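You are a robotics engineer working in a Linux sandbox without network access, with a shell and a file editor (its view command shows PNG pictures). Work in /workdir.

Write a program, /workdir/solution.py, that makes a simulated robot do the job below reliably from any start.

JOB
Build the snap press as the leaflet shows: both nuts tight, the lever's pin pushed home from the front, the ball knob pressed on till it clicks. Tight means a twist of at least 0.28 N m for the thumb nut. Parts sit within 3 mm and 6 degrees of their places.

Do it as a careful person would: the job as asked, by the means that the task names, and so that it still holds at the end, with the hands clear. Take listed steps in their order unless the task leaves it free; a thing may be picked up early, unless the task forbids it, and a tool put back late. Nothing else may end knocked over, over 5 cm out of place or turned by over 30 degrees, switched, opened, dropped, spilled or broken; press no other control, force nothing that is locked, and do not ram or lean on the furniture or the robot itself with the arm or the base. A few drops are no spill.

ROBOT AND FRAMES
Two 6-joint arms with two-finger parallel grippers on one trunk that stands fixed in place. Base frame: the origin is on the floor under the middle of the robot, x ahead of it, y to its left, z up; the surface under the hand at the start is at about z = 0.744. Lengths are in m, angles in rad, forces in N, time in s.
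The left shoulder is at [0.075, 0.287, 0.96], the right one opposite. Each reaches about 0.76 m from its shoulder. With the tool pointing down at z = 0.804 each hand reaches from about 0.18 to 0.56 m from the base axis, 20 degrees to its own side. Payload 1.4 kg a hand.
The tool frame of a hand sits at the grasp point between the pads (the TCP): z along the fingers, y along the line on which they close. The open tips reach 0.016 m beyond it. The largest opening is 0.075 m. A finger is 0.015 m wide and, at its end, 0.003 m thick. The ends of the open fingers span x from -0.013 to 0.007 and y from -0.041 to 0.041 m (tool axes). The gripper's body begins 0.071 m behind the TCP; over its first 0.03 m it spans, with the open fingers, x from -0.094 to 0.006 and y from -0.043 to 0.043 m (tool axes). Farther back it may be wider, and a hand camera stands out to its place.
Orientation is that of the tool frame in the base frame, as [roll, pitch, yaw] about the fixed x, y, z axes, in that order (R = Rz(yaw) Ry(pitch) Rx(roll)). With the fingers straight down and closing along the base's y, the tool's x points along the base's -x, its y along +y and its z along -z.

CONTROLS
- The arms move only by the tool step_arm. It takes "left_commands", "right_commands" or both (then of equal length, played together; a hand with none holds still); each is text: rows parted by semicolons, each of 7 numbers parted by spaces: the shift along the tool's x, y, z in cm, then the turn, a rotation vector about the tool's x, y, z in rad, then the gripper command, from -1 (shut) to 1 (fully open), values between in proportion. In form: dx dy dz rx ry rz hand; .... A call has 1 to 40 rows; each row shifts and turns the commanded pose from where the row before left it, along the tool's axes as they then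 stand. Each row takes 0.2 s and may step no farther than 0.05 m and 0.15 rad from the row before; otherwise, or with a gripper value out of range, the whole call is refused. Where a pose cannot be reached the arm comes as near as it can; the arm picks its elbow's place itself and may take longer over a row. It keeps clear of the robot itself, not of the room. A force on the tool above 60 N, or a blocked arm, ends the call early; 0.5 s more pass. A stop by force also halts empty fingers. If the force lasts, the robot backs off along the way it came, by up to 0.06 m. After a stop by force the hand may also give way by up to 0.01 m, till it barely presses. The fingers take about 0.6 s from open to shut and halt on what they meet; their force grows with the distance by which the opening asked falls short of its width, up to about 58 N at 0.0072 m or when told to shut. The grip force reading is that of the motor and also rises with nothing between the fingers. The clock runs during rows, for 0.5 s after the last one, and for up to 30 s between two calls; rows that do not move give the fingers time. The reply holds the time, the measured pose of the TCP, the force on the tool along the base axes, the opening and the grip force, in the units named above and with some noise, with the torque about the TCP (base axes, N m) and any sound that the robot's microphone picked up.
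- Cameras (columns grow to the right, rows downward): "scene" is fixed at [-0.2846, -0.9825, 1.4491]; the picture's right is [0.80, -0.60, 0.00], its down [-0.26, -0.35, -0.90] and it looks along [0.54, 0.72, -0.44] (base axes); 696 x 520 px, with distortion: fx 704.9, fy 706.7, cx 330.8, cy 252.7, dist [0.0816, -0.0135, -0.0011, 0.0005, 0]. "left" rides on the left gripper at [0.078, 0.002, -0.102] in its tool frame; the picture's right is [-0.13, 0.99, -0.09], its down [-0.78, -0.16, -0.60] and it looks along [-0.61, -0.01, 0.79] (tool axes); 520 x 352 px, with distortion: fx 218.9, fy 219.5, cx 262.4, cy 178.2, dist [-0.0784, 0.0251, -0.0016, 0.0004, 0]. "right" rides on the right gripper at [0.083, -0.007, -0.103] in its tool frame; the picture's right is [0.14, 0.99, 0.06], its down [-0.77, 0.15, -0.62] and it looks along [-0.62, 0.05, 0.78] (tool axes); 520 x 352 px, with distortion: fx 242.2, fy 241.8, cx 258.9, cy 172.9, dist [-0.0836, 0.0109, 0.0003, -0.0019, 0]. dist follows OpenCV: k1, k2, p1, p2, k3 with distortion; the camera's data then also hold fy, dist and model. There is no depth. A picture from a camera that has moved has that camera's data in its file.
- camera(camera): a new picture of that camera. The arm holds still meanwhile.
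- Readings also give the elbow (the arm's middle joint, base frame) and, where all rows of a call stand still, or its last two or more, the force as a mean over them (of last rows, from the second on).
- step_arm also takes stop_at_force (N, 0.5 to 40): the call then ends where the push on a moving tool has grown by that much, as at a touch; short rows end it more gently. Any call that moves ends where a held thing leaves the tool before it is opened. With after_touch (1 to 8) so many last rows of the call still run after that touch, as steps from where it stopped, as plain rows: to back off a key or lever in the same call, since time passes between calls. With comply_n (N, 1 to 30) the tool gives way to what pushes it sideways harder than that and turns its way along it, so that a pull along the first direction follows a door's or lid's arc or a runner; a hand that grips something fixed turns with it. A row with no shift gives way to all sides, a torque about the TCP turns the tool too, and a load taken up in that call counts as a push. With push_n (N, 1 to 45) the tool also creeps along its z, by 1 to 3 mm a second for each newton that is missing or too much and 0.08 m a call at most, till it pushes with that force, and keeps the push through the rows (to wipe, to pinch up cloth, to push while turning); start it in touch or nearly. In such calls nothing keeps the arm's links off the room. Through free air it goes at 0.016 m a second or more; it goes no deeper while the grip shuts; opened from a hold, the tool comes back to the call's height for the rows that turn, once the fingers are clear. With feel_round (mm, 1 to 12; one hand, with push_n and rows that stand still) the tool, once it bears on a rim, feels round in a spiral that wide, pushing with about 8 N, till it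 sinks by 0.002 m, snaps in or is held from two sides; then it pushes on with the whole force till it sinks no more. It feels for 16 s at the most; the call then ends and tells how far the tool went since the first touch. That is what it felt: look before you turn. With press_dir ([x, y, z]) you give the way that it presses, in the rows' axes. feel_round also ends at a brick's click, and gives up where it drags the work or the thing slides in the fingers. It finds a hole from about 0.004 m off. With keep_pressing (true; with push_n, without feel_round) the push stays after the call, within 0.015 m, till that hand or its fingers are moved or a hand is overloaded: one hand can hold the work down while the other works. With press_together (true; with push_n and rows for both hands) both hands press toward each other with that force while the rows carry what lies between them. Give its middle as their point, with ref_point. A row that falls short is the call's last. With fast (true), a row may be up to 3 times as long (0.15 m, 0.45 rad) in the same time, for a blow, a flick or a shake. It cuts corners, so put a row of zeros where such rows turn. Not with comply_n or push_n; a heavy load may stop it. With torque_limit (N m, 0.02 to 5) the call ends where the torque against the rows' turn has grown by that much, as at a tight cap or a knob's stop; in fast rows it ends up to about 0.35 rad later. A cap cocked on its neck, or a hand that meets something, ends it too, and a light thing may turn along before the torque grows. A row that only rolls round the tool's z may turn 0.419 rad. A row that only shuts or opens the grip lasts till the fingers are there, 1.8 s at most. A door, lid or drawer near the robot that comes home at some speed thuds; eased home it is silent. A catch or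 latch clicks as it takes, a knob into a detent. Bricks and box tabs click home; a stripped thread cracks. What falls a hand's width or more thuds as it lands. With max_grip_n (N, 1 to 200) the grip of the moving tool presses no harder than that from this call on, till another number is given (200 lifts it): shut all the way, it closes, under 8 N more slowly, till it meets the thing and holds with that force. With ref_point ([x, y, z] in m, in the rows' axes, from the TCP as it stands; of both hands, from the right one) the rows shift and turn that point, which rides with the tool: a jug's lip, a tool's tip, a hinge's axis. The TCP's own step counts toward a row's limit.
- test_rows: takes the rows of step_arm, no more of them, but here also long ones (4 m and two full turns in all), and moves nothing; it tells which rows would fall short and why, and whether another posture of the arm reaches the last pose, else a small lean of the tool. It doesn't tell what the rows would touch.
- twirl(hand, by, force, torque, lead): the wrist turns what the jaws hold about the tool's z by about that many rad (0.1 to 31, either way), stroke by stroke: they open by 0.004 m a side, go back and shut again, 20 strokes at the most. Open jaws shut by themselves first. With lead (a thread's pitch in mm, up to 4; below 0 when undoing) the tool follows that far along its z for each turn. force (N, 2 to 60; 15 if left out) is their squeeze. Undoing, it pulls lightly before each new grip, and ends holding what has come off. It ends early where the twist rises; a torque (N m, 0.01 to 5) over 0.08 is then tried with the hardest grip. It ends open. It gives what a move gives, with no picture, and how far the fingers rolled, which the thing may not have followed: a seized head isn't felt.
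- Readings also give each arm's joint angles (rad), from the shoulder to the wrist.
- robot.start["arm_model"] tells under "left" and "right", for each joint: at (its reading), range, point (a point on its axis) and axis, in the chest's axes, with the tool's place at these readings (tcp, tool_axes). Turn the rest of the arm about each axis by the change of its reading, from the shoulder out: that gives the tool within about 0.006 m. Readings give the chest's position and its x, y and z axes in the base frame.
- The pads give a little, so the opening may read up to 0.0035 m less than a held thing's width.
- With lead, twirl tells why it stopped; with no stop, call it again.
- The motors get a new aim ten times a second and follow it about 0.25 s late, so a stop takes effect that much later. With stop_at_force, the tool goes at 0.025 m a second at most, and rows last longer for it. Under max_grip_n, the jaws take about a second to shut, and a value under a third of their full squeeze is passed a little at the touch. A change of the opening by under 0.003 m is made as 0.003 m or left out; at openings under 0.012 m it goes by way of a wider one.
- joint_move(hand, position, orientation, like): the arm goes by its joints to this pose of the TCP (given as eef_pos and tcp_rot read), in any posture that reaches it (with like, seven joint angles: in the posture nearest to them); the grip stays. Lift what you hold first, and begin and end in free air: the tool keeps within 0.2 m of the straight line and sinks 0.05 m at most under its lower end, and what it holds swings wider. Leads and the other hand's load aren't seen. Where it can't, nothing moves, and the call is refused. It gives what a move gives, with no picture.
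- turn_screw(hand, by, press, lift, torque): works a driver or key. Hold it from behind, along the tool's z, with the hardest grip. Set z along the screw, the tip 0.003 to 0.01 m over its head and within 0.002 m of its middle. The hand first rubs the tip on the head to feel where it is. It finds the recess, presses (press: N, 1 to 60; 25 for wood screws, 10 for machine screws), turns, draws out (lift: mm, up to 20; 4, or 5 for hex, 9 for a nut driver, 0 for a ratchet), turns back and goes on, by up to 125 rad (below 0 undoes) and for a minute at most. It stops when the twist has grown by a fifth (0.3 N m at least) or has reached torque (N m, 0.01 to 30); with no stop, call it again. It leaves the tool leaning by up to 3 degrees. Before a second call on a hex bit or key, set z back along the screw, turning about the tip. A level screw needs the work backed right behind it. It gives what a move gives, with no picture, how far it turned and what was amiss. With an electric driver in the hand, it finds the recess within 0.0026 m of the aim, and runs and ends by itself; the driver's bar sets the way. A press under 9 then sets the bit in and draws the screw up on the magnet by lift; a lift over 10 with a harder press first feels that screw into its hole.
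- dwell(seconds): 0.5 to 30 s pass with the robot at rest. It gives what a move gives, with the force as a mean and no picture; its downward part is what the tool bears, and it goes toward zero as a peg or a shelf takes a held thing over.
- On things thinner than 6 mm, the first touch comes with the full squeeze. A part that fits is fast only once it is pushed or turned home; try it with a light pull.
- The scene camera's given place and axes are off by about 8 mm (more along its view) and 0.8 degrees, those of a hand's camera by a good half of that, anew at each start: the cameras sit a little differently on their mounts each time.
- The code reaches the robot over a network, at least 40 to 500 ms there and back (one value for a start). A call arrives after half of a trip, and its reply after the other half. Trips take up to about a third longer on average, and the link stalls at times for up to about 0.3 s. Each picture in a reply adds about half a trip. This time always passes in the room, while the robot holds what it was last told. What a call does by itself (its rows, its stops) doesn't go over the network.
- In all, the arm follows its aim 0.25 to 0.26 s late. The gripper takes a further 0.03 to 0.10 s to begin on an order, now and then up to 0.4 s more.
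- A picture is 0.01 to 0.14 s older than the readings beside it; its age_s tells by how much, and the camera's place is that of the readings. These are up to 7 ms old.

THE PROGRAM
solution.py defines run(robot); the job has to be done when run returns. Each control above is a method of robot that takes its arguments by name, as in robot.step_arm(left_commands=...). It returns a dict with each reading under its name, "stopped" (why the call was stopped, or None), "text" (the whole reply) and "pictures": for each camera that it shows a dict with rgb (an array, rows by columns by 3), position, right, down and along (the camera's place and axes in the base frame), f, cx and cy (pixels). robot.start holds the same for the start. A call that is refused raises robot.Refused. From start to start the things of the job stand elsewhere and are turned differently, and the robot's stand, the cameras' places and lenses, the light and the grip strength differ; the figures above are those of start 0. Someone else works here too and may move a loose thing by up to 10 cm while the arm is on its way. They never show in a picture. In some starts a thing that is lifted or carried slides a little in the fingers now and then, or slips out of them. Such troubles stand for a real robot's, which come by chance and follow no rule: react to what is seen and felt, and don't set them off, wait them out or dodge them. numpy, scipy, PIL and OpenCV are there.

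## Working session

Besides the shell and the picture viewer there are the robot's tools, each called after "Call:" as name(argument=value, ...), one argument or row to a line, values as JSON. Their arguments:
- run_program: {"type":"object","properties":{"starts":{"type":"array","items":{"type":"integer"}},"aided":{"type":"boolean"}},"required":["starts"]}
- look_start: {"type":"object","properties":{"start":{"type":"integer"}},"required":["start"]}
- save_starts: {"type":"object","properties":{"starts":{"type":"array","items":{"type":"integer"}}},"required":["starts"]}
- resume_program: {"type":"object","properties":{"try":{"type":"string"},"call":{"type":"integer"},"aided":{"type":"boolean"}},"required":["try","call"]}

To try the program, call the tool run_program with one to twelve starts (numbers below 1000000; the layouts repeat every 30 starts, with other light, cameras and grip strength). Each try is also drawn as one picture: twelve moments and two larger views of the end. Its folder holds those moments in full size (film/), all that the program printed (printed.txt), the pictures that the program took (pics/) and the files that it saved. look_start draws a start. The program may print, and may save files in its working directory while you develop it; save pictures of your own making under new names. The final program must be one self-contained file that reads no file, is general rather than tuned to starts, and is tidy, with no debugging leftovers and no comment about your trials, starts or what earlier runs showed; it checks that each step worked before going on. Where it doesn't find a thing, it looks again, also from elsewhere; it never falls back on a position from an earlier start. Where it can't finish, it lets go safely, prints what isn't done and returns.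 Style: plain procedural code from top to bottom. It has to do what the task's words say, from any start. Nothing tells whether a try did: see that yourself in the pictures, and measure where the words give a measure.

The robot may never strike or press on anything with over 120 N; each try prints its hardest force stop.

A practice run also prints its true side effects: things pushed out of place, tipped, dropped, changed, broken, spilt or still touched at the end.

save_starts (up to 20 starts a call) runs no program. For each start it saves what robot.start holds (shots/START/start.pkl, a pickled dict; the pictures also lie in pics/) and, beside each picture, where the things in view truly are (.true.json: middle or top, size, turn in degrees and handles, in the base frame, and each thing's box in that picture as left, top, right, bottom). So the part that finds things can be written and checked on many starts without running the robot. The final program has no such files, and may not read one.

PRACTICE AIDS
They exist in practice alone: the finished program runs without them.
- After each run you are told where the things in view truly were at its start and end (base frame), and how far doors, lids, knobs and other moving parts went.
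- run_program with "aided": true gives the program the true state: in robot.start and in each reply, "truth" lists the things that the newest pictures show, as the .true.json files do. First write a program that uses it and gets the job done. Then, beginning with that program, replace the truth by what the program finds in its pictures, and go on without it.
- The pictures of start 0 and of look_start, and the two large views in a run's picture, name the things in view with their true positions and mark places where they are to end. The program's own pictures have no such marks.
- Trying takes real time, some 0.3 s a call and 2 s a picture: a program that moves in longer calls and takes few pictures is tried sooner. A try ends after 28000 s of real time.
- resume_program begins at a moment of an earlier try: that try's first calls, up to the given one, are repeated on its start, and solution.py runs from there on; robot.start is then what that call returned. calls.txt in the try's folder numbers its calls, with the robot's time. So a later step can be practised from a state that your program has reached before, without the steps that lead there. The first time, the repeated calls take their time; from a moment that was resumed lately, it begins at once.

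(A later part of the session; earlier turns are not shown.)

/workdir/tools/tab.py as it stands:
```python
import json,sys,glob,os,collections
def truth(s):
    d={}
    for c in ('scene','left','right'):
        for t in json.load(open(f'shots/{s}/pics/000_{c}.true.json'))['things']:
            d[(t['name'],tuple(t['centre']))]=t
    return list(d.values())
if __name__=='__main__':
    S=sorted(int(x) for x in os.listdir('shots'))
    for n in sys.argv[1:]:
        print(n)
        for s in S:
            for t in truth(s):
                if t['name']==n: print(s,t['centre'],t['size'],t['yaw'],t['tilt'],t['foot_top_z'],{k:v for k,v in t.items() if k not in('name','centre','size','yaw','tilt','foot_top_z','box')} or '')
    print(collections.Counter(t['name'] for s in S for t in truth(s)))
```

View /workdir/view/a.png

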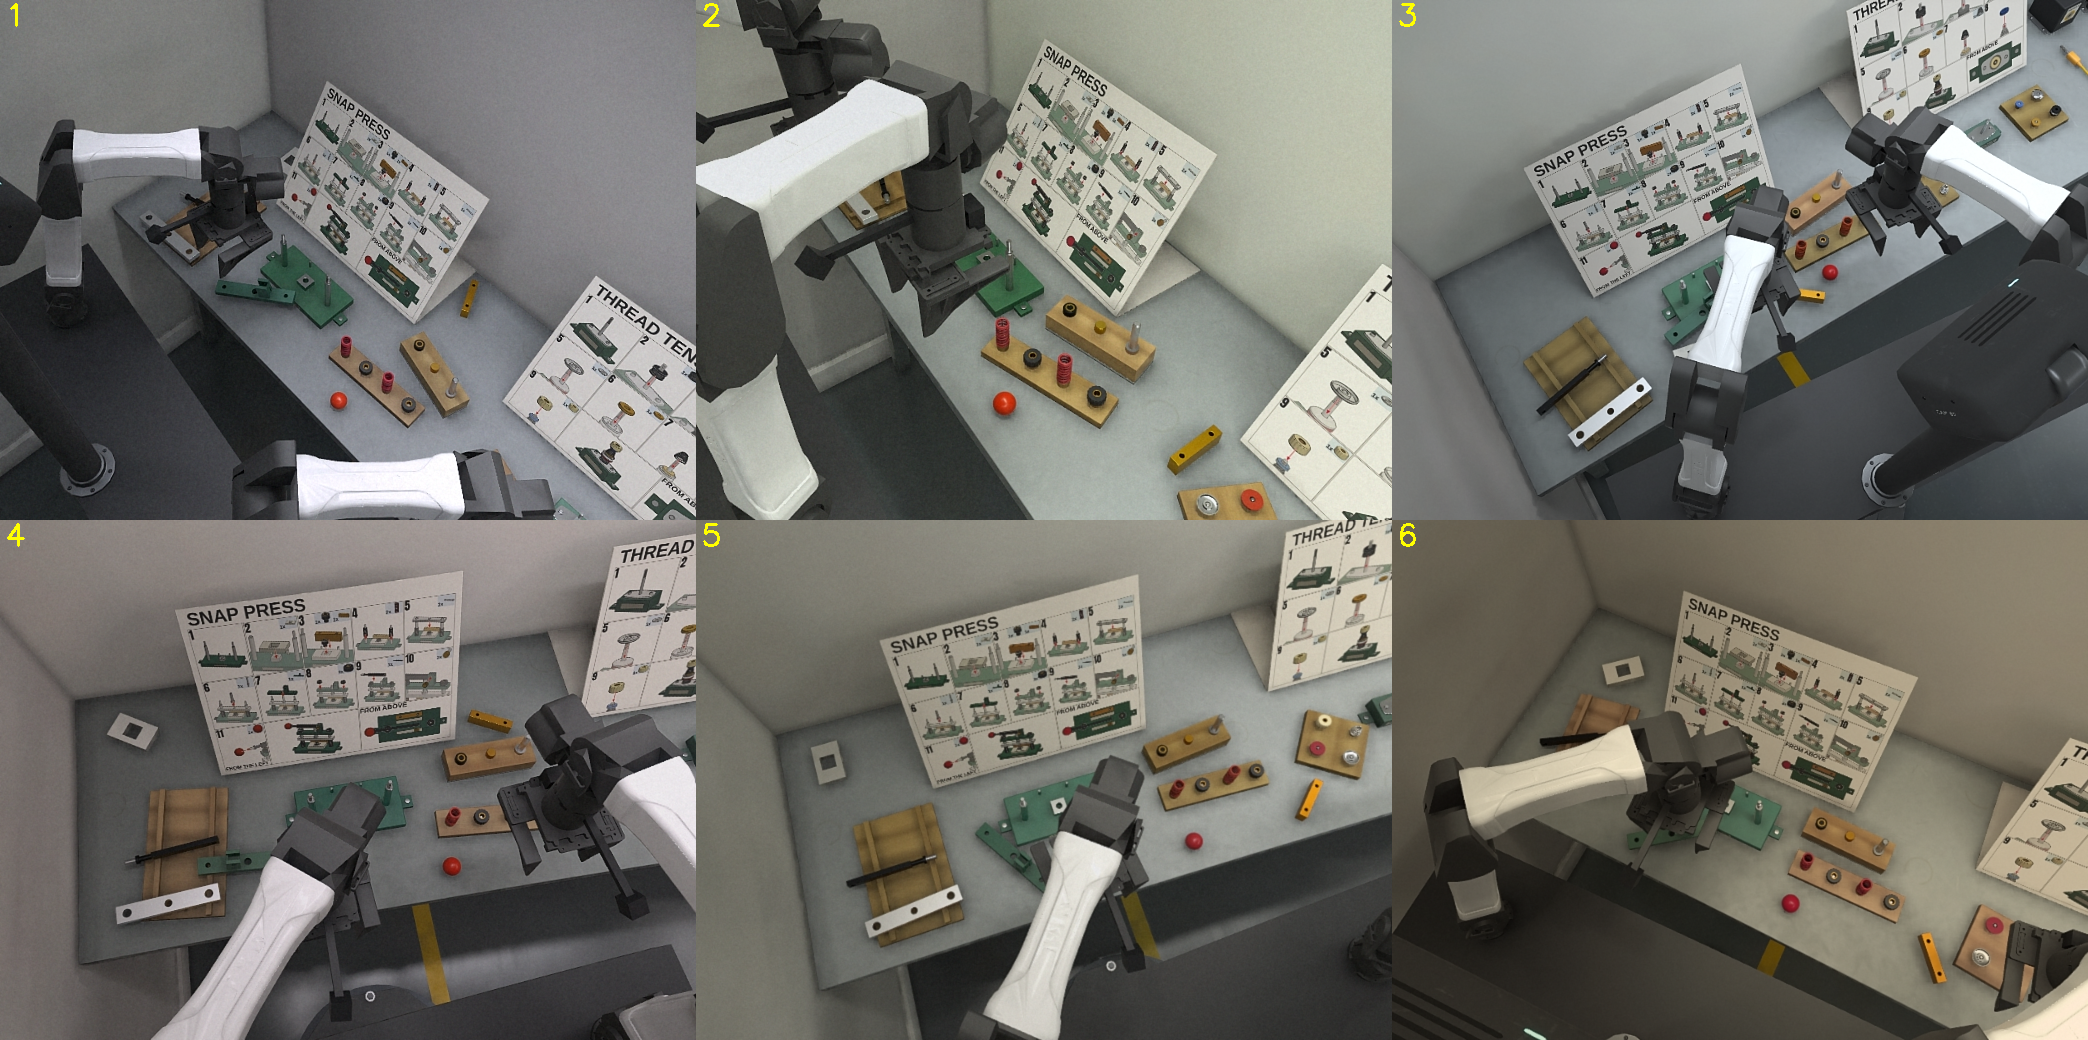

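View /workdir/view/b.png

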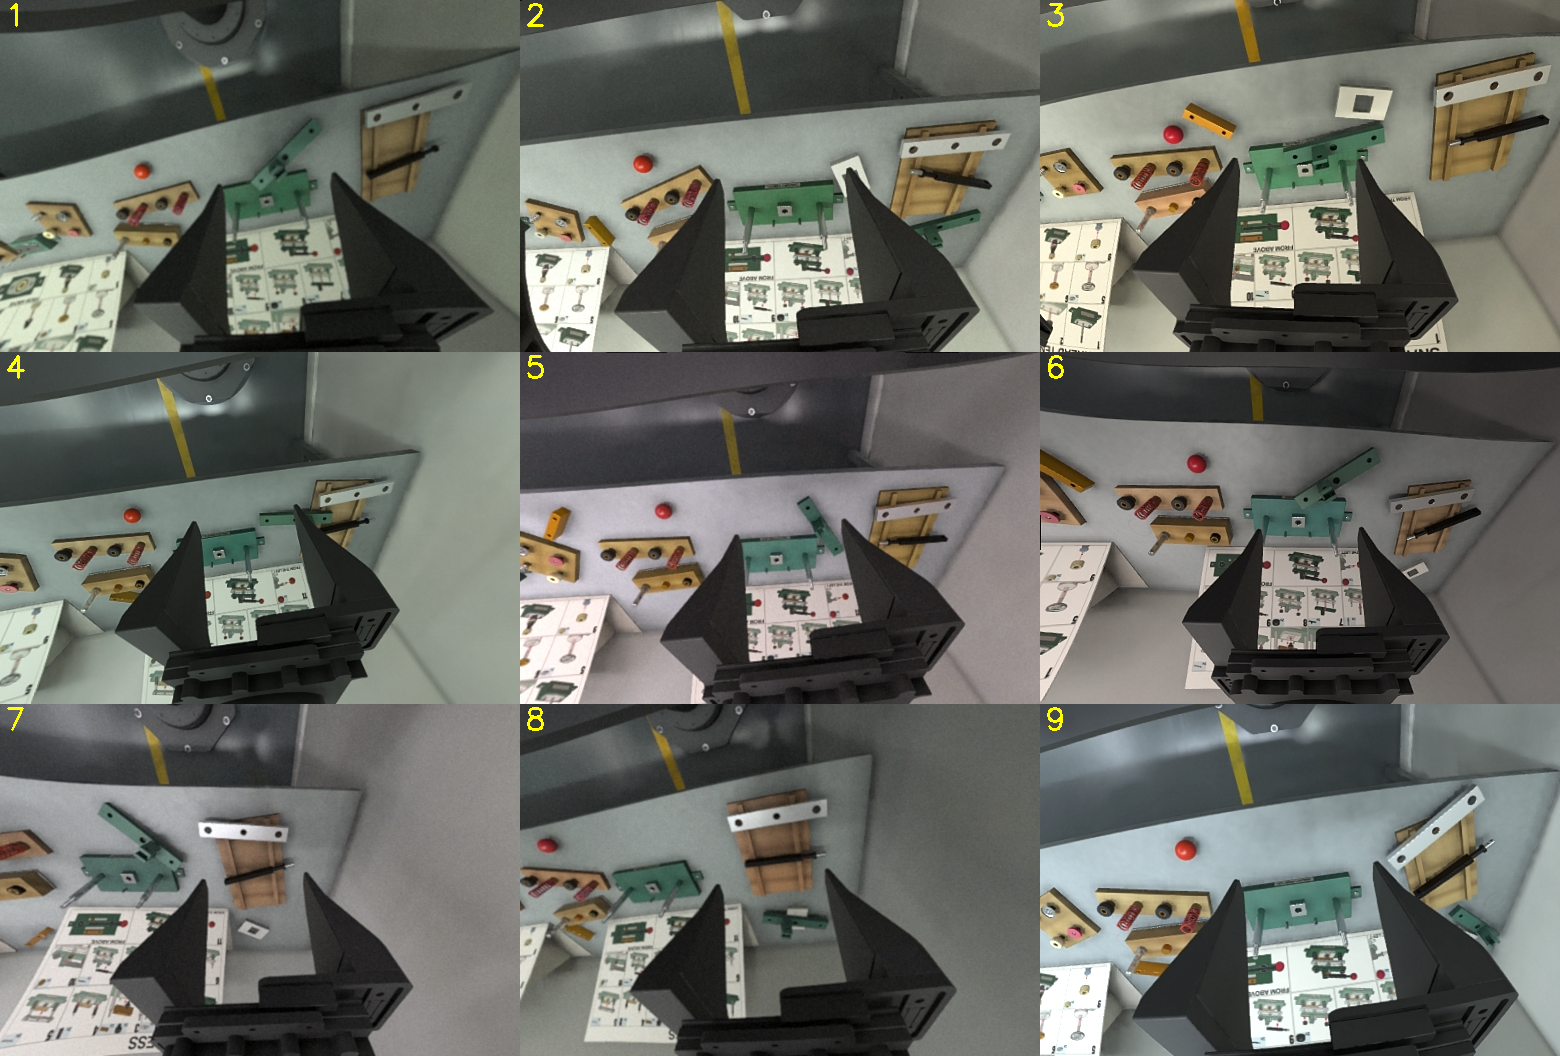

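```bash
cd /workdir; python3 tools/tab.py leaflet "guide bar" "press lever" | awk '$1<30 || !($1 ~ /^[0-9]+$/)' | cut -c1-150
```

```text
leaflet
guide bar
0 [0.271, 0.33, 0.768] [0.168, 0.029, 0.011] 93.0 0 [0.763, 0.774] 
1 [0.33, 0.428, 0.758] [0.176, 0.03, 0.012] -80.0 0 [0.752, 0.764] 
2 [0.388, 0.337, 0.769] [0.175, 0.03, 0.012] -89.0 0 [0.763, 0.775] 
3 [0.288, 0.389, 0.774] [0.173, 0.029, 0.012] -76.0 0 [0.768, 0.78] 
4 [0.429, 0.3, 0.755] [0.169, 0.029, 0.012] -91.0 0 [0.75, 0.761] 
5 [0.395, 0.351, 0.76] [0.169, 0.029, 0.011] 92.0 0 [0.754, 0.766] 
6 [0.377, 0.321, 0.757] [0.174, 0.03, 0.012] 102.0 0 [0.751, 0.763] 
7 [0.353, 0.273, 0.77] [0.17, 0.029, 0.012] 84.0 0 [0.765, 0.776] 
8 [0.341, 0.297, 0.769] [0.174, 0.03, 0.012] 89.0 0 [0.763, 0.775] 
9 [0.368, 0.259, 0.766] [0.174, 0.03, 0.012] -52.0 0 [0.76, 0.772] 
10 [0.413, 0.243, 0.763] [0.164, 0.028, 0.011] 75.0 0 [0.758, 0.769] 
11 [0.341, 0.349, 0.753] [0.173, 0.029, 0.012] -67.0 0 [0.747, 0.759] 
12 [0.331, 0.452, 0.77] [0.175, 0.03, 0.012] -97.0 0 [0.764, 0.776] 
13 [0.339, 0.322, 0.766] [0.172, 0.029, 0.012] 89.0 0 [0.76, 0.772] 
14 [0.299, 0.4, 0.765] [0.17, 0.029, 0.012] 72.0 0 [0.759, 0.77] 
15 [0.33, 0.402, 0.765] [0.175, 0.03, 0.012] 92.0 0 [0.759, 0.771] 
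16 [0.356, 0.258, 0.768] [0.172, 0.029, 0.012] 93.0 0 [0.762, 0.774] 
17 [0.362, 0.323, 0.763] [0.171, 0.029, 0.012] 91.0 0 [0.757, 0.769] 
18 [0.365, 0.259, 0.755] [0.172, 0.029, 0.012] 85.0 0 [0.749, 0.761] 
19 [0.27, 0.263, 0.762] [0.167, 0.028, 0.011] 80.0 0 [0.756, 0.768] 
20 [0.294, 0.325, 0.767] [0.169, 0.029, 0.012] 79.0 0 [0.761, 0.773] 
21 [0.343, 0.257, 0.755] [0.171, 0.029, 0.012] 115.0 0 [0.749, 0.76] 
22 [0.337, 0.283, 0.762] [0.163, 0.028, 0.011] -95.0 0 [0.756, 0.767] 
23 [0.399, 0.226, 0.757] [0.172, 0.029, 0.012] 109.0 0 [0.751, 0.763] 
24 [0.372, 0.262, 0.767] [0.173, 0.029, 0.012] -52.0 0 [0.761, 0.772] 
25 [0.34, 0.204, 0.764] [0.168, 0.029, 0.011] 76.0 0 [0.758, 0.769] 
26 [0.313, 0.458, 0.771] [0.166, 0.028, 0.011] 71.0 0 [0.766, 0.777] 
27 [0.339, 0.453, 0.755] [0.172, 0.029, 0.012] 92.0 0 [0.75, 0.761] 
28 [0.305, 0.222, 0.759] [0.173, 0.029, 0.012] 84.0 0 [0.753, 0.765] 
29 [0.258, 0.473, 0.755] [0.17, 0.029, 0.012] 109.0 0 [0.749, 0.761] 
press lever
0 [0.356, 0.339, 0.771] [0.017, 0.015, 0.159] 48.0 90 [0.763, 0.78] 
1 [0.443, 0.444, 0.761] [0.018, 0.016, 0.167] 126.0 90 [0.752, 0.77] 
2 [0.46, 0.355, 0.772] [0.018, 0.016, 0.166] -89.0 91 [0.762, 0.781] 
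3 [0.369, 0.434, 0.776] [0.018, 0.016, 0.164] -76.0 92 [0.764, 0.788] 
4 [0.517, 0.281, 0.758] [0.017, 0.015, 0.161] 136.0 90 [0.75, 0.767] 
5 [0.478, 0.368, 0.762] [0.017, 0.015, 0.16] -92.0 92 [0.75, 0.774] 
6 [0.443, 0.374, 0.76] [0.018, 0.016, 0.166] -82.0 91 [0.749, 0.77] 
7 [0.45, 0.298, 0.773] [0.017, 0.015, 0.161] 154.0 90 [0.765, 0.782] 
8 [0.433, 0.298, 0.772] [0.018, 0.016, 0.165] 110.0 90 [0.763, 0.781] 
9 [0.451, 0.306, 0.769] [0.018, 0.016, 0.165] 178.0 90 [0.76, 0.778] 
10 [0.512, 0.271, 0.766] [0.017, 0.015, 0.156] -98.0 91 [0.757, 0.775] 
11 [0.424, 0.334, 0.755] [0.018, 0.016, 0.164] -102.0 92 [0.743, 0.767] 
12 [0.408, 0.446, 0.773] [0.018, 0.016, 0.166] -117.0 91 [0.763, 0.783] 
13 [0.415, 0.337, 0.768] [0.018, 0.016, 0.164] -91.0 92 [0.757, 0.78] 
14 [0.379, 0.397, 0.766] [0.017, 0.015, 0.162] -95.0 93 [0.754, 0.778] 
15 [0.413, 0.46, 0.768] [0.018, 0.016, 0.166] -73.0 91 [0.758, 0.778] 
16 [0.41, 0.278, 0.771] [0.018, 0.016, 0.163] 86.0 90 [0.762, 0.779] 
17 [0.453, 0.361, 0.766] [0.018, 0.016, 0.163] 111.0 90 [0.757, 0.774] 
18 [0.444, 0.229, 0.758] [0.018, 0.016, 0.163] 81.0 90 [0.749, 0.766] 
19 [0.34, 0.3, 0.765] [0.017, 0.015, 0.159] -92.0 90 [0.756, 0.773] 
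20 [0.364, 0.37, 0.77] [0.017, 0.015, 0.161] -91.0 90 [0.761, 0.779] 
21 [0.415, 0.303, 0.755] [0.017, 0.016, 0.162] 104.0 92 [0.744, 0.767] 
22 [0.405, 0.3, 0.764] [0.017, 0.015, 0.154] -82.0 92 [0.752, 0.775] 
23 [0.463, 0.226, 0.76] [0.018, 0.016, 0.163] -101.0 91 [0.75, 0.769] 
24 [0.438, 0.333, 0.769] [0.018, 0.016, 0.164] -51.0 91 [0.758, 0.78] 
25 [0.423, 0.209, 0.766] [0.017, 0.015, 0.159] -110.0 91 [0.757, 0.776] 
26 [0.433, 0.457, 0.774] [0.017, 0.015, 0.157] 98.0 90 [0.766, 0.783] 
27 [0.417, 0.419, 0.756] [0.018, 0.016, 0.163] 69.0 92 [0.744, 0.768] 
28 [0.394, 0.233, 0.762] [0.018, 0.016, 0.164] -96.0 91 [0.752, 0.772] 
29 [0.315, 0.503, 0.757] [0.017, 0.016, 0.162] -97.0 92 [0.745, 0.769] 
Counter({'return spring': 76, 'thumb nut': 76, 'die table': 38, 'edge fence': 38, 'lower die': 38, 'guide bar': 38, 'ram': 38, 'press head': 38, 'pres
```

```bash
cd /workdir; python3 - <<'E'
import pickle,numpy as np,cv2
np.set_printoptions(precision=3,suppress=True,linewidth=200)
from scipy.spatial.transform import Rotation as Ro
for s in list(range(34)):
    d=pickle.load(open(f'shots/{s}/start.pkl','rb'))
    o=f'{s} '
    p=d['pictures']['scene']
    o+=f"{p['position']} f{p['f']:.0f} {p['rgb'].shape[:2]} "
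    for h in ('left','right'):
        p=d['pictures'][h]; R=Ro.from_euler('xyz',d[h+'_tcp_rot']).as_matrix()
        o+=f"| {R.T@(p['position']-d[h+'_eef_pos'])} {np.round(R.T@p['along'],2)} f{p['f']:.0f} "
    print(o)
E
```

```text
0 [-0.285 -0.983  1.449] f705 (520, 696) | [ 0.079  0.001 -0.102] [-0.61 -0.01  0.79] f219 | [ 0.083 -0.008 -0.102] [-0.62  0.05  0.78] f242 
1 [ 0.013 -0.556  2.05 ] f705 (520, 696) | [ 0.087  0.003 -0.107] [-0.58 -0.06  0.81] f192 | [ 0.083 -0.013 -0.105] [-0.65  0.1   0.76] f211 
2 [ 0.11  -0.64   1.568] f653 (520, 696) | [ 0.087  0.003 -0.105] [-0.62 -0.02  0.79] f240 | [ 0.083 -0.011 -0.106] [-0.65  0.02  0.76] f227 
3 [-0.081  0.301  2.114] f712 (520, 696) | [ 0.087  0.005 -0.104] [-0.64 -0.04  0.77] f241 | [ 0.084 -0.005 -0.103] [-0.62  0.13  0.77] f255 
4 [0.18  0.061 1.798] f603 (520, 696) | [ 0.086  0.008 -0.107] [-0.61 -0.02  0.8 ] f192 | [ 0.082 -0.003 -0.102] [-0.65  0.03  0.76] f243 
5 [0.137 0.207 1.861] f611 (520, 696) | [ 0.08   0.003 -0.102] [-0.58 -0.05  0.81] f200 | [ 0.084 -0.011 -0.101] [-0.64  0.12  0.76] f227 
6 [ 0.085 -0.133  1.844] f591 (520, 696) | [ 0.089  0.003 -0.108] [-0.59 -0.01  0.81] f204 | [ 0.087 -0.011 -0.104] [-0.55  0.07  0.83] f205 
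7 [-0.375 -0.887  2.171] f712 (520, 696) | [ 0.083  0.006 -0.103] [-0.57 -0.04  0.82] f187 | [ 0.08  -0.008 -0.103] [-0.67  0.04  0.74] f227 
8 [ 0.095 -0.871  1.146] f712 (520, 696) | [ 0.082  0.013 -0.102] [-0.53 -0.11  0.84] f198 | [ 0.079 -0.01  -0.103] [-0.64  0.02  0.77] f236 
9 [ 0.11  -0.488  1.736] f556 (520, 696) | [ 0.081  0.002 -0.104] [-0.56  0.    0.83] f252 | [ 0.083 -0.009 -0.105] [-0.6   0.02  0.8 ] f215 
10 [ 0.184 -0.016  1.863] f543 (520, 696) | [ 0.085  0.01  -0.103] [-0.64 -0.08  0.77] f199 | [ 0.083 -0.009 -0.104] [-0.55  0.11  0.83] f186 
11 [-0.095 -0.825  1.078] f719 (520, 696) | [ 0.08   0.006 -0.103] [-0.62  0.01  0.79] f185 | [ 0.086 -0.01  -0.106] [-0.57  0.02  0.82] f214 
12 [0.021 0.013 1.478] f266 (520, 696) | [ 0.084  0.005 -0.104] [-0.66 -0.1   0.74] f186 | [ 0.079 -0.011 -0.101] [-0.64  0.    0.76] f234 
13 [-1.025 -1.139  2.095] f712 (520, 696) | [ 0.083  0.013 -0.106] [-0.64 -0.09  0.76] f215 | [ 0.083 -0.004 -0.106] [-0.66  0.08  0.75] f189 
14 [-0.025 -0.69   1.14 ] f698 (520, 696) | [ 0.088  0.01  -0.107] [-0.57 -0.06  0.82] f197 | [ 0.088 -0.014 -0.104] [-0.54  0.09  0.83] f220 
15 [ 0.044 -0.68   1.182] f698 (520, 696) | [ 0.076  0.01  -0.102] [-0.61 -0.13  0.79] f245 | [ 0.08  -0.011 -0.104] [-0.57  0.03  0.82] f231 
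16 [0.125 0.21  1.85 ] f684 (520, 696) | [ 0.08   0.006 -0.101] [-0.66 -0.1   0.74] f198 | [ 0.079 -0.004 -0.103] [-0.64  0.07  0.77] f204 
17 [-0.451 -0.951  2.045] f705 (520, 696) | [ 0.079  0.002 -0.104] [-0.67 -0.12  0.74] f219 | [ 0.084 -0.014 -0.102] [-0.65  0.09  0.76] f215 
18 [ 0.002 -0.89   1.229] f691 (520, 696) | [ 0.08   0.008 -0.105] [-0.6  0.   0.8] f224 | [ 0.081 -0.011 -0.104] [-0.57  0.05  0.82] f207 
19 [-0.032 -0.725  1.077] f705 (520, 696) | [ 0.083  0.013 -0.108] [-0.67 -0.09  0.74] f211 | [ 0.08  -0.005 -0.102] [-0.59  0.03  0.8 ] f207 
20 [0.034 0.012 1.49 ] f344 (520, 696) | [ 0.083  0.003 -0.104] [-0.61 -0.    0.79] f183 | [ 0.077 -0.013 -0.101] [-0.61  0.06  0.79] f227 
21 [-0.202 -1.011  1.431] f719 (520, 696) | [ 0.084  0.001 -0.106] [-0.54 -0.11  0.84] f241 | [ 0.085 -0.014 -0.106] [-0.65  0.02  0.76] f190 
22 [-0.028 -0.795  1.163] f654 (520, 696) | [ 0.086  0.006 -0.108] [-0.62 -0.05  0.79] f192 | [ 0.084 -0.009 -0.101] [-0.67  0.05  0.74] f233 
23 [0.012 0.134 2.157] f712 (520, 696) | [ 0.077  0.002 -0.103] [-0.67 -0.    0.75] f223 | [ 0.088 -0.014 -0.105] [-0.56  0.04  0.83] f227 
24 [ 0.069 -0.503  1.668] f712 (520, 696) | [ 0.085  0.009 -0.106] [-0.63 -0.04  0.78] f245 | [ 0.083 -0.013 -0.105] [-0.58  0.08  0.81] f190 
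25 [-0.501 -1.281  1.461] f705 (520, 696) | [ 0.078  0.009 -0.103] [-0.65 -0.09  0.76] f212 | [ 0.087 -0.003 -0.102] [-0.57  0.07  0.82] f210 
26 [-0.185 -1.053  1.355] f719 (520, 696) | [ 0.09   0.012 -0.108] [-0.62 -0.01  0.78] f205 | [ 0.081 -0.007 -0.103] [-0.62  0.08  0.78] f248 
27 [0.018 0.012 1.474] f296 (520, 696) | [ 0.086  0.007 -0.104] [-0.54 -0.1   0.83] f249 | [ 0.08  -0.008 -0.104] [-0.67  0.05  0.74] f222 
28 [-0.111 -1.175  1.376] f719 (520, 696) | [ 0.08   0.003 -0.102] [-0.66 -0.09  0.75] f215 | [ 0.083 -0.011 -0.103] [-0.64 -0.    0.77] f239 
29 [ 0.057 -0.736  1.329] f712 (520, 696) | [ 0.081  0.012 -0.106] [-0.55 -0.08  0.83] f198 | [ 0.08  -0.006 -0.104] [-0.54  0.12  0.84] f209 
30 [-0.16  -0.716  1.241] f684 (520, 696) | [ 0.084  0.008 -0.108] [-0.61 -0.08  0.79] f240 | [ 0.087 -0.013 -0.105] [-0.61  0.08  0.79] f176 
31 [ 0.142 -0.086  1.869] f593 (520, 696) | [ 0.084  0.002 -0.102] [-0.57 -0.06  0.82] f219 | [ 0.08  -0.014 -0.106] [-0.66  0.06  0.75] f216 
32 [ 0.161 -0.576  1.706] f658 (520, 696) | [ 0.087  0.003 -0.103] [-0.62 -0.05  0.78] f229 | [ 0.084 -0.012 -0.105] [-0.6   0.02  0.8 ] f220 
33 [-0.158 -0.843  2.197] f698 (520, 696) | [ 0.084  0.004 -0.107] [-0.54 -0.02  0.84] f206 | [ 0.086 -0.003 -0.105] [-0.58 -0.01  0.82] f224 
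```

```bash
cd /workdir; cat > solution.py <<'E'
import numpy as np, pickle, os, sys, time
from scipy.spatial.transform import Rotation as Ro
np.set_printoptions(precision=4,suppress=True,linewidth=200)
LOG=[]
def pose(r,h):
    return np.array(r[h+'_eef_pos']),Ro.from_euler('xyz',r[h+'_tcp_rot']).as_matrix()
def rows(p,R,p1,R1,g,dp=0.03,da=0.12):
    w=Ro.from_matrix(R.T@R1).as_rotvec()
    n=int(max(1,np.ceil(np.linalg.norm(p1-p)/dp),np.ceil(np.linalg.norm(w)/da)))
    out=[]
    for i in range(n):
        Ri=R@Ro.from_rotvec(w*i/n).as_matrix()
        d=Ri.T@(p1-p)/n*100
        out.append(' '.join('%.5f'%v for v in (*d,*(w/n),g)))
    return out
DOWN=np.diag([-1.,1,-1])
def rot(yaw=0,pitch=0):
    return Ro.from_euler('z',yaw,degrees=True).as_matrix()@Ro.from_euler('y',-pitch,degrees=True).as_matrix()@DOWN
def run(robot):
    print(os.getcwd(),os.listdir('.'),[a for a in dir(robot) if not a.startswith('_')])
    r=robot.start
    cmd={h:pose(r,h) for h in ('left','right')}
    def go(h,p,R,g=1):
        p=np.array(p)
        t=time.time()
        r=robot.step_arm(**{h+'_commands':';'.join(rows(*cmd[h],p,R,g))})
        cmd[h]=(p,R)
        q,Q=pose(r,h)
        print(h,p,'err',(q-p)*1000,np.degrees(Ro.from_matrix(Q@R.T).as_rotvec()),r['stopped'],list(r['pictures']),r['time'],time.time()-t)
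        LOG.append(r)
        return r
    def cam(h):
        t=time.time()
        r=robot.camera(camera=h); LOG.append(r); print('cam',time.time()-t,list(r)); return r
    r=go('left',[0.3,0.35,1.0],rot())
    print(r['text'])
    r=go('right',[0.35,-0.12,0.95],rot(0,25))
    r=cam('right');print(r['text'])
    for z in (1.0,0.92,0.86):
        for y in (-0.1,0.0,0.1):
            go('right',[0.46+(z-0.86)*0.4,y,z],rot(0,25)); cam('right')
    go('right',[0.3,-0.35,1.0],rot())
    cam('scene')
    pickle.dump(LOG,open('log.pkl','wb'))
E
```

```text
(no output)
```

Call:
run_program(
  starts=[2],
  aided=true,
)

```text
start 2: the program ran to its end; ended at 32 s after 23 calls; force stops 0; side effects: none; picture: runs/004_start2/film.png
truly, at the start (base frame, m): die table middle [0.451, 0.172, 0.752], turned -159.0 degrees; edge fence middle [0.556, -0.412, 0.759], turned -179.0 degrees; lower die middle [0.55, -0.139, 0.78], turned -171.0 degrees; return spring middle [0.434, -0.124, 0.794], turned -70.0 degrees; return spring middle [0.472, -0.229, 0.794], turned -70.0 degrees; guide bar middle [0.388, 0.337, 0.769], turned -89.0 degrees; ram middle [0.583, -0.25, 0.799], turned -10.0 degrees; press head middle [0.614, 0.387, 0.774], turned -74.0 degrees; press lever middle [0.46, 0.355, 0.772], turned -89.0 degrees; pivot pin middle [0.567, -0.195, 0.775], turned -4.0 degrees; thumb nut middle [0.453, -0.176, 0.776], turned 80.0 degrees; thumb nut middle [0.491, -0.281, 0.776], turned 68.0 degrees; ball knob middle [0.381, -0.209, 0.761], turned -163.0 degrees; peg board middle [0.462, -0.202, 0.76], turned -70.0 degrees; pin rack middle [0.567, -0.195, 0.763], turned -74.0 degrees; parts board middle [0.468, 0.339, 0.754], turned -89.0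 degrees
truly, at the end (base frame, m): die table middle [0.451, 0.172, 0.752], turned -159.0 degrees; edge fence middle [0.556, -0.412, 0.759], turned -179.0 degrees; lower die middle [0.55, -0.139, 0.78], turned -171.0 degrees; return spring middle [0.434, -0.124, 0.794], turned -70.0 degrees; return spring middle [0.472, -0.229, 0.794], turned -70.0 degrees; guide bar middle [0.388, 0.337, 0.769], turned -89.0 degrees; ram middle [0.583, -0.25, 0.799], turned -10.0 degrees; press head middle [0.614, 0.387, 0.774], turned -74.0 degrees; press lever middle [0.46, 0.355, 0.772], turned -89.0 degrees; pivot pin middle [0.567, -0.195, 0.775], turned -4.0 degrees; thumb nut middle [0.453, -0.176, 0.776], turned 80.0 degrees; thumb nut middle [0.491, -0.281, 0.776], turned 68.0 degrees; ball knob middle [0.381, -0.209, 0.761], turned -163.0 degrees; cone spring middle [0.484, -0.526, 0.776], turned -117.0 degrees; parts board middle [0.468, 0.339, 0.754], turned -89.0 degrees; tension disc middle [0.508, -0.478, 0.77], turned -117.0 degrees
lbow: [0.0939, 0.306, 1.2242]
right_eef_pos: [0.2781, -0.1827, 1.0194]
right_tcp_rot: [3.134, -0.002, -3.14]
right_ft_force: [-0.1, -0.3, -0.3]
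right_ft_torque: [-0.01, 0.01, 0.0]
right_width: 0.075
right_grip_force: 0.1
right_joint angles: [0.417, 0.066, 0.0, 1.602, 1.475, 1.564, 0.415]
right_elbow: [0.0939, -0.2849, 1.2229]
left joints allow a turn about the tool's z of: [1.92, -2.269]
chest position: [0.0, 0.0001, 0.9601]
chest axes: [[1.0, 0.0, 0.0], [0.0, 1.0, 0.0], [0.0, 0.0, 1.0]]
right [ 0.35 -0.12  0.95] err [0.1 1.2 3.6] [ 0.5498 -0.096   0.1657] None [] 4.5 0.7248296737670898
cam 0.5397014617919922 ['stopped', 'text', 'taken', 'truth', 'pictures']
taken
right [ 0.516 -0.1    1.   ] err [-1.5  1.6  4.5] [ 0.1858 -0.4968 -0.0035] None [] 7.3 0.9456963539123535
cam 0.6688644886016846 ['stopped', 'text', 'taken', 'truth', 'pictures']
right [0.516 0.    1.   ] err [ -2.  -67.4   4.6] [ 0.4457 -0.4963  0.3012] None [] 9.2 0.6233642101287842
cam 0.4997897148132324 ['stopped', 'text', 'taken', 'truth', 'pictures']
right [0.516 0.1   1.   ] err [  -1.5 -165.4    2.4] [ 0.5488 -0.4968  0.2249] None [] 11.0 0.5655062198638916
cam 0.4675865173339844 ['stopped', 'text', 'taken', 'truth', 'pictures']
right [ 0.484 -0.1    0.92 ] err [  -3.  -165.2   -6.3] [-0.2386  0.8214 -0.2007] None [] 14.1 1.3178505897521973
cam 1.8455398082733154 ['stopped', 'text', 'taken', 'truth', 'pictures']
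right [0.484 0.    0.92 ] err [  -3.5 -165.2    0.6] [ 0.2905 -0.2096  0.3418] None [] 16.3 0.8043889999389648
cam 0.6368412971496582 ['stopped', 'text', 'taken', 'truth', 'pictures']
right [0.484 0.1   0.92 ] err [  -3.7 -165.2    1.3] [ 0.446  -0.2098  0.3001] None [] 18.6 0.7815983295440674
cam 0.5443594455718994 ['stopped', 'text', 'taken', 'truth', 'pictures']
right [ 0.46 -0.1   0.86] err [  -3.2 -165.2   -5.7] [-0.2907  0.8214 -0.2246] None [] 21.7 1.204878807067871
cam 1.0880093574523926 ['stopped', 'text', 'taken', 'truth', 'pictures']
right [0.46 0.   0.86] err [  -4.  -164.7    0.2] [ 0.2905 -0.2096  0.3418] None [] 24.0 0.9287605285644531
cam 0.563636064529419 ['stopped', 'text', 'taken', 'truth', 'pictures']
right [0.46 0.1  0.86] err [  -3.7 -165.     0.3] [ 0.3422 -0.2099  0.2515] None [] 26.4 0.7593557834625244
cam 0.5420377254486084 ['stopped', 'text', 'taken', 'truth', 'pictures']
right [ 0.3  -0.35  1.  ] err [  -2.2 -161.9   -0.8] [ 0.0238 -0.6302  0.0914] None [] 31.2 1.9879448413848877
cam 0.7138123512268066 ['stopped', 'text', 'taken', 'truth', 'pictures']
```

```bash
cd /workdir; ls runs/004_start2 runs/004_start2/*/ | head -80; head -c 1800 runs/004_start2/printed.txt; cat runs/004_start2/calls.txt | cut -c1-200 | head; python3 - <<'E'
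import pickle
L=pickle.load(open('/workdir/runs/004_start2/log.pkl','rb'))
for i in (5,7): print(L[i]['text'], [k for k in L[i]])
E
```

```text
runs/004_start2:
calls.txt
film
film.png
log.pkl
pics
printed.txt
solution.py

runs/004_start2/film/:
00_0s.png
01_7s.png
02_7s.png
03_14s.png
04_14s.png
05_22s.png
06_22s.png
07_27s.png
08_27s.png
09_32s.png
10_32s.png
11_32s.png

runs/004_start2/pics/:
000_left.json
000_left.png
000_right.json
000_right.png
000_scene.json
000_scene.png
003_right.json
003_right.png
006_right.json
006_right.png
008_right.json
008_right.png
010_right.json
010_right.png
013_right.json
013_right.png
015_right.json
015_right.png
017_right.json
017_right.png
020_right.json
020_right.png
022_right.json
022_right.png
024_right.json
024_right.png
027_scene.json
027_scene.png
/workdir/runs/004_start2 ['.link', 'solution.py', 'printed.txt', 'pics'] ['Refused', 'start']
left [0.3  0.35 1.  ] err [-4.1  0.3 -1.4] [0.6055 0.5174 0.3177] None [] 2.8 1.2093117237091064
time: 2.8
left_eef_pos: [0.2959, 0.3503, 0.9986]
left_tcp_rot: [3.131, -0.009, -3.136]
left_ft_force: [-2.0, -0.5, -0.4]
left_ft_torque: [-0.02, 0.0, 0.01]
left_width: 0.075
left_grip_force: 0.1
left_joint angles: [-0.171, 0.054, 0.0, 1.698, 1.396, 1.583, -0.166]
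left_elbow: [0.0939, 0.306, 1.2242]
right_eef_pos: [0.2781, -0.1827, 1.0194]
right_tcp_rot: [3.134, -0.002, -3.14]
right_ft_force: [-0.1, -0.3, -0.3]
right_ft_torque: [-0.01, 0.01, 0.0]
right_width: 0.075
right_grip_force: 0.1
right_joint angles: [0.417, 0.066, 0.0, 1.602, 1.475, 1.564, 0.415]
right_elbow: [0.0939, -0.2849, 1.2229]
left joints allow a turn about the tool's z of: [1.92, -2.269]
chest position: [0.0, 0.0001, 0.9601]
chest axes: [[1.0, 0.0, 0.0], [0.0, 1.0, 0.0], [0.0, 0.0, 1.0]]
right [ 0.35 -0.12  0.95] err [0.1 1.2 3.6] [ 0.5498 -0.096   0.1657] None [] 4.5 0.7248296737670898
cam 0.5397014617919922 ['stopped', 'text', 'taken', 'truth', 'pictures']
taken
right [ 0.516 -0.1    1.   ] err [-1.5  1.6  4.5] [ 0.1858 -0.4968 -0.0035] None [] 7.3 0.9456963539123535
cam 0.6688644886016846 ['stopped', 'text', 'taken', 'truth', 'pictures']
right [0.516 0.    1.   ] err [ -2.  -67.4   4.6] [ 0.4457 -0.4963  0.3012] None [] 9.2 0.6233642101287842
cam 0.4997897148132324 ['stopped', 'text', 'taken', 'truth', 'pictures']
right [0.516 0.1   1.   ] err [  -1.5 -165.4    2.4] [ 0.5488 -0.4968  0.2249] None [] 11.0 0.5655062198638916
cam 0.4675865173339844 ['stopped', 'text', 'taken', 'truth', 'pictures']
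right [ 0.484 -0.1    0.92 ] err [  -3.  -165.2   -6.3] [-0.2386  0.8214 -0.2007] None [] 14.1 1.3178505897521973
cam 1.841 2.8 s step_arm
2 4.5 s step_arm
3 4.9 s camera
4 7.3 s step_arm
5 7.7 s camera
6 9.2 s step_arm
7 9.6 s camera
8 11.0 s step_arm
9 11.4 s camera
10 14.1 s step_arm
time: 9.2
left_eef_pos: [0.2958, 0.3503, 0.9987]
left_tcp_rot: [3.131, -0.009, -3.136]
left_ft_force: [-1.7, -0.3, 0.1]
left_ft_torque: [0.02, -0.02, -0.03]
left_width: 0.075
left_grip_force: 0.1
left_joint angles: [-0.171, 0.054, 0.0, 1.698, 1.396, 1.583, -0.166]
left_elbow: [0.0939, 0.306, 1.2242]
right_eef_pos: [0.514, -0.0674, 1.0046]
right_tcp_rot: [3.133, 0.445, -3.14]
right_ft_force: [-0.7, -1.0, -0.3]
right_ft_torque: [0.0, -0.01, -0.03]
right_width: 0.075
right_grip_force: 0.1
right_joint angles: [0.501, 0.956, 0.0, 0.316, 1.468, 1.77, 0.456]
right_elbow: [0.267, -0.1869, 1.1121]
right hand out of reach, approached as far as the arm can: row 2 (row 2: joint 4 at its end (1 is at the shoulder); short by 0.018 m and 0.0 rad)
right joints allow a turn about the tool's z of: [0.0, 0.0]
chest position: [0.0, 0.0001, 0.9601]
chest axes: [[1.0, 0.0, 0.0], [0.0, 1.0, 0.0], [0.0, 0.0, 1.0]] ['stopped', 'text', 'time', 'left_eef_pos', 'left_tcp_rot', 'left_ft_force', 'left_ft_torque', 'left_width', 'left_grip_force', 'left_joint angles', 'left_elbow', 'right_eef_pos', 'right_tcp_rot', 'right_ft_force', 'right_ft_torque', 'right_width', 'right_grip_force', 'right_joint angles', 'right_elbow', 'right hand out of reach, approached as far as the arm can', "right joints allow a turn about the tool's z of", 'chest position', 'chest axes', 'truth', 'pictures']
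time: 11.0
left_eef_pos: [0.2959, 0.3503, 0.9987]
left_tcp_rot: [3.131, -0.009, -3.136]
left_ft_force: [-0.5, -0.6, 0.8]
left_ft_torque: [0.0, 0.0, 0.05]
left_width: 0.075
left_grip_force: 0.0
left_joint angles: [-0.171, 0.054, 0.0, 1.698, 1.396, 1.583, -0.166]
left_elbow: [0.0939, 0.306, 1.2242]
right_eef_pos: [0.5145, -0.0654, 1.0024]
right_tcp_rot: [3.131, 0.445, 3.141]
right_ft_force: [-1.7, -0.3, -0.1]
right_ft_torque: [0.04, -0.02, 0.01]
right_width: 0.075
right_grip_force: 0.1
right_joint angles: [0.504, 0.977, 0.0, 0.283, 1.482, 1.772, 0.461]
right_elbow: [0.2693, -0.185, 1.108]
right hand out of reach, approached as far as the arm can: row 1 (row 1: joint 4 at its end (1 is at the shoulder); short by 0.022 m and 0.0 rad)
right joints allow a turn about the tool's z of: [0.0, 0.0]
chest position: [0.0, 0.0001, 0.9601]
chest axes: [[1.0, 0.0, 0.0], [0.0, 1.0, 0.0], [0.0, 0.0, 1.0]] ['stopped', 'text', 'time', 'left_eef_pos', 'left_tcp_rot', 'left_ft_force', 'left_ft_torque', 'left_width', 'left_grip_force', 'left_joint angles', 'left_elbow', 'right_eef_pos', 'right_tcp_rot', 'right_ft_force', 'right_ft_torque', 'right_width', 'right_grip_force', 'right_joint angles', 'right_elbow', 'right hand out of reach, approached as far as the arm can', "right joints allow a turn about the tool's z of", 'chest position', 'chest axes', 'truth', 'pictures']
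```

View /workdir/runs/004_start2/film.png

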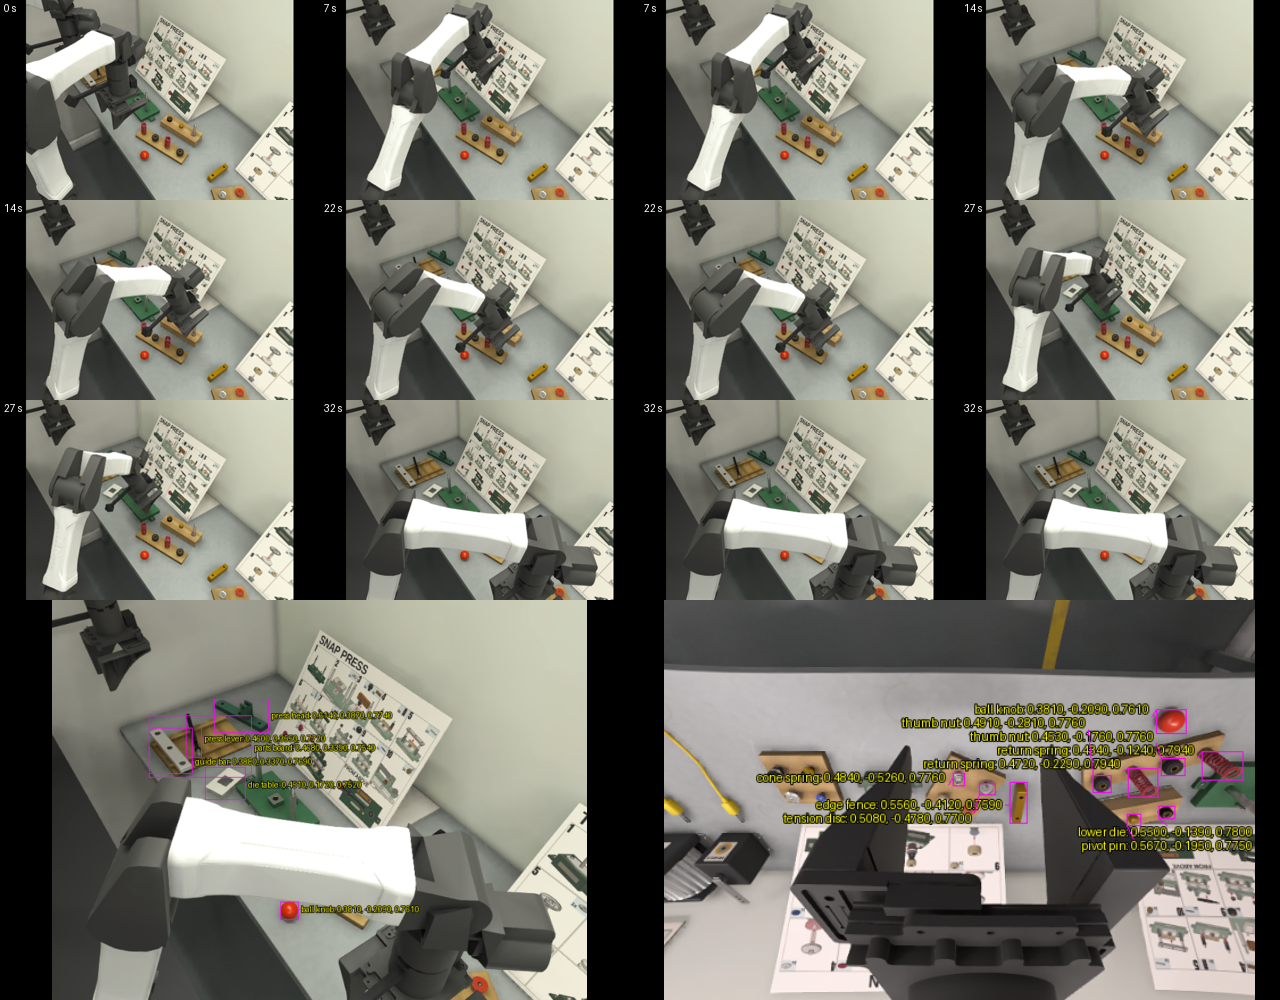

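```bash
cd /workdir; cat > tools/kin.py <<'E'
import numpy as np, pickle
from scipy.spatial.transform import Rotation as Ro
from scipy.optimize import least_squares
import cv2
np.set_printoptions(precision=4,suppress=True,linewidth=200)
def rv(w): return cv2.Rodrigues(np.asarray(w,float))[0]
def lg(R): return Ro.from_matrix(R).as_rotvec()
J=[0,1,3,4,5,6]
def fk(m,q,full=False):
    R=np.eye(3);t=np.zeros(3);ax=[];pt=[]
    for k,j in enumerate(J):
        a=np.array(m['axis'][j]);a=a/np.linalg.norm(a);p=np.array(m['point'][j])
        ax.append(R@a);pt.append(R@p+t+[0,0,.96])
        Q=rv(a*(q[k]-m['at'][j]))
        t=t+R@(p-Q@p);R=R@Q
    p=R@np.array(m['tcp'])+t+[0,0,.96];Rt=R@np.array(m['tool_axes']).T
    return (p,Rt,np.array(ax),np.array(pt)) if full else (p,Rt)
def ik(m,p,R,q=None):
    lo,hi=np.array(m['range'])[J].T
    q=np.array(m['at'])[J] if q is None else q.copy()
    for i in range(60):
        p0,R0,ax,pt=fk(m,q,True)
        e=np.r_[p-p0,0.2*lg(R@R0.T)]
        if np.linalg.norm(e)<1e-4: break
        A=np.vstack([np.cross(ax,p0-pt).T,0.2*ax.T])
        d=np.linalg.solve(A.T@A+1e-4*np.eye(6),A.T@e)
        q=np.clip(q+d*min(1,0.4/np.abs(d).max()),lo,hi)
    return q,np.linalg.norm(e)
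DOWN=np.diag([-1.,1,-1])
def rot(yaw=0,pitch=0,spin=0):
    return rv([0,0,np.radians(yaw)])@rv([0,-np.radians(pitch),0])@rv([0,0,np.radians(spin)])@DOWN
if __name__=='__main__':
    d=pickle.load(open('shots/0/start.pkl','rb'))
    for h in ('left','right'):
        m=d['arm_model'][h]
        print(fk(m,np.array([0,0,np.pi/2,0,np.pi/2,0]),True))
    m=d['arm_model']['right']
    for pitch in (-20,0,10,20,30,45,60,75,90):
        o=[]
        for z in (0.75,0.8,0.85,0.9,0.95,1.0):
            ok=[r for r in np.arange(0.1,0.85,0.01) if ik(m,np.array([0.06+r,-0.3,z]),rot(0,pitch),np.array([0,.5,1.3,1.,1.57,0]))[1]<1e-3]
            o.append('%.2f-%.2f'%(min(ok),max(ok)) if ok else '    -    ')
        print(pitch,o)
E
python3 tools/kin.py
```

```text
(array([0.5652, 0.3   , 1.2401]), array([[ 0.0001,  0.    ,  1.    ],
       [ 0.0001,  1.    ,  0.    ],
       [-1.    ,  0.0001,  0.0001]]), array([[ 0.    ,  0.    , -1.    ],
       [-0.    ,  1.    ,  0.    ],
       [-0.    ,  1.    ,  0.    ],
       [-0.    ,  1.    ,  0.    ],
       [-0.0001, -0.    ,  1.    ],
       [-1.    , -0.    , -0.0001]]), array([[0.06  , 0.3   , 0.9191],
       [0.08  , 0.3   , 0.96  ],
       [0.08  , 0.2999, 1.224 ],
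       [0.325 , 0.3   , 1.284 ],
       [0.3989, 0.3   , 1.3235],
       [0.4343, 0.3   , 1.2841]]))
(array([ 0.5653, -0.3   ,  1.24  ]), array([[ 0.0001, -0.0001,  1.    ],
       [-0.0001,  1.    ,  0.0001],
       [-1.    ,  0.    ,  0.0001]]), array([[ 0.    ,  0.    ,  1.    ],
       [ 0.    ,  1.    ,  0.    ],
       [ 0.    ,  1.    , -0.    ],
       [ 0.    ,  1.    , -0.    ],
       [-0.    ,  0.    , -1.    ],
       [ 1.    ,  0.0001,  0.0001]]), array([[ 0.06  , -0.3   ,  0.9191],
       [ 0.08  , -0.3   ,  0.96  ],
       [ 0.0799, -0.3   ,  1.224 ],
       [ 0.325 , -0.3   ,  1.284 ],
       [ 0.3989, -0.3   ,  1.3235],
       [ 0.4343, -0.3   ,  1.284 ]]))
-20 ['0.10-0.40', '0.10-0.39', '0.10-0.37', '0.10-0.33', '0.10-0.26', '    -    ']
0 ['0.10-0.49', '0.10-0.48', '0.10-0.47', '0.10-0.45', '0.10-0.41', '0.10-0.35']
10 ['0.10-0.53', '0.10-0.52', '0.10-0.51', '0.10-0.50', '0.10-0.47', '0.10-0.43']
20 ['0.14-0.57', '0.10-0.57', '0.10-0.56', '0.10-0.54', '0.10-0.52', '0.10-0.49']
30 ['0.19-0.61', '0.15-0.61', '0.10-0.60', '0.10-0.59', '0.10-0.57', '0.10-0.54']
45 ['0.25-0.67', '0.24-0.67', '0.14-0.66', '0.11-0.65', '0.10-0.64', '0.10-0.61']
60 ['0.33-0.72', '0.30-0.72', '0.28-0.72', '0.18-0.71', '0.16-0.70', '0.11-0.68']
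75 ['0.47-0.74', '0.42-0.75', '0.34-0.75', '0.32-0.75', '0.22-0.74', '0.19-0.73']
90 ['0.59-0.75', '0.56-0.76', '0.53-0.77', '0.47-0.77', '0.34-0.77', '0.24-0.77']
```

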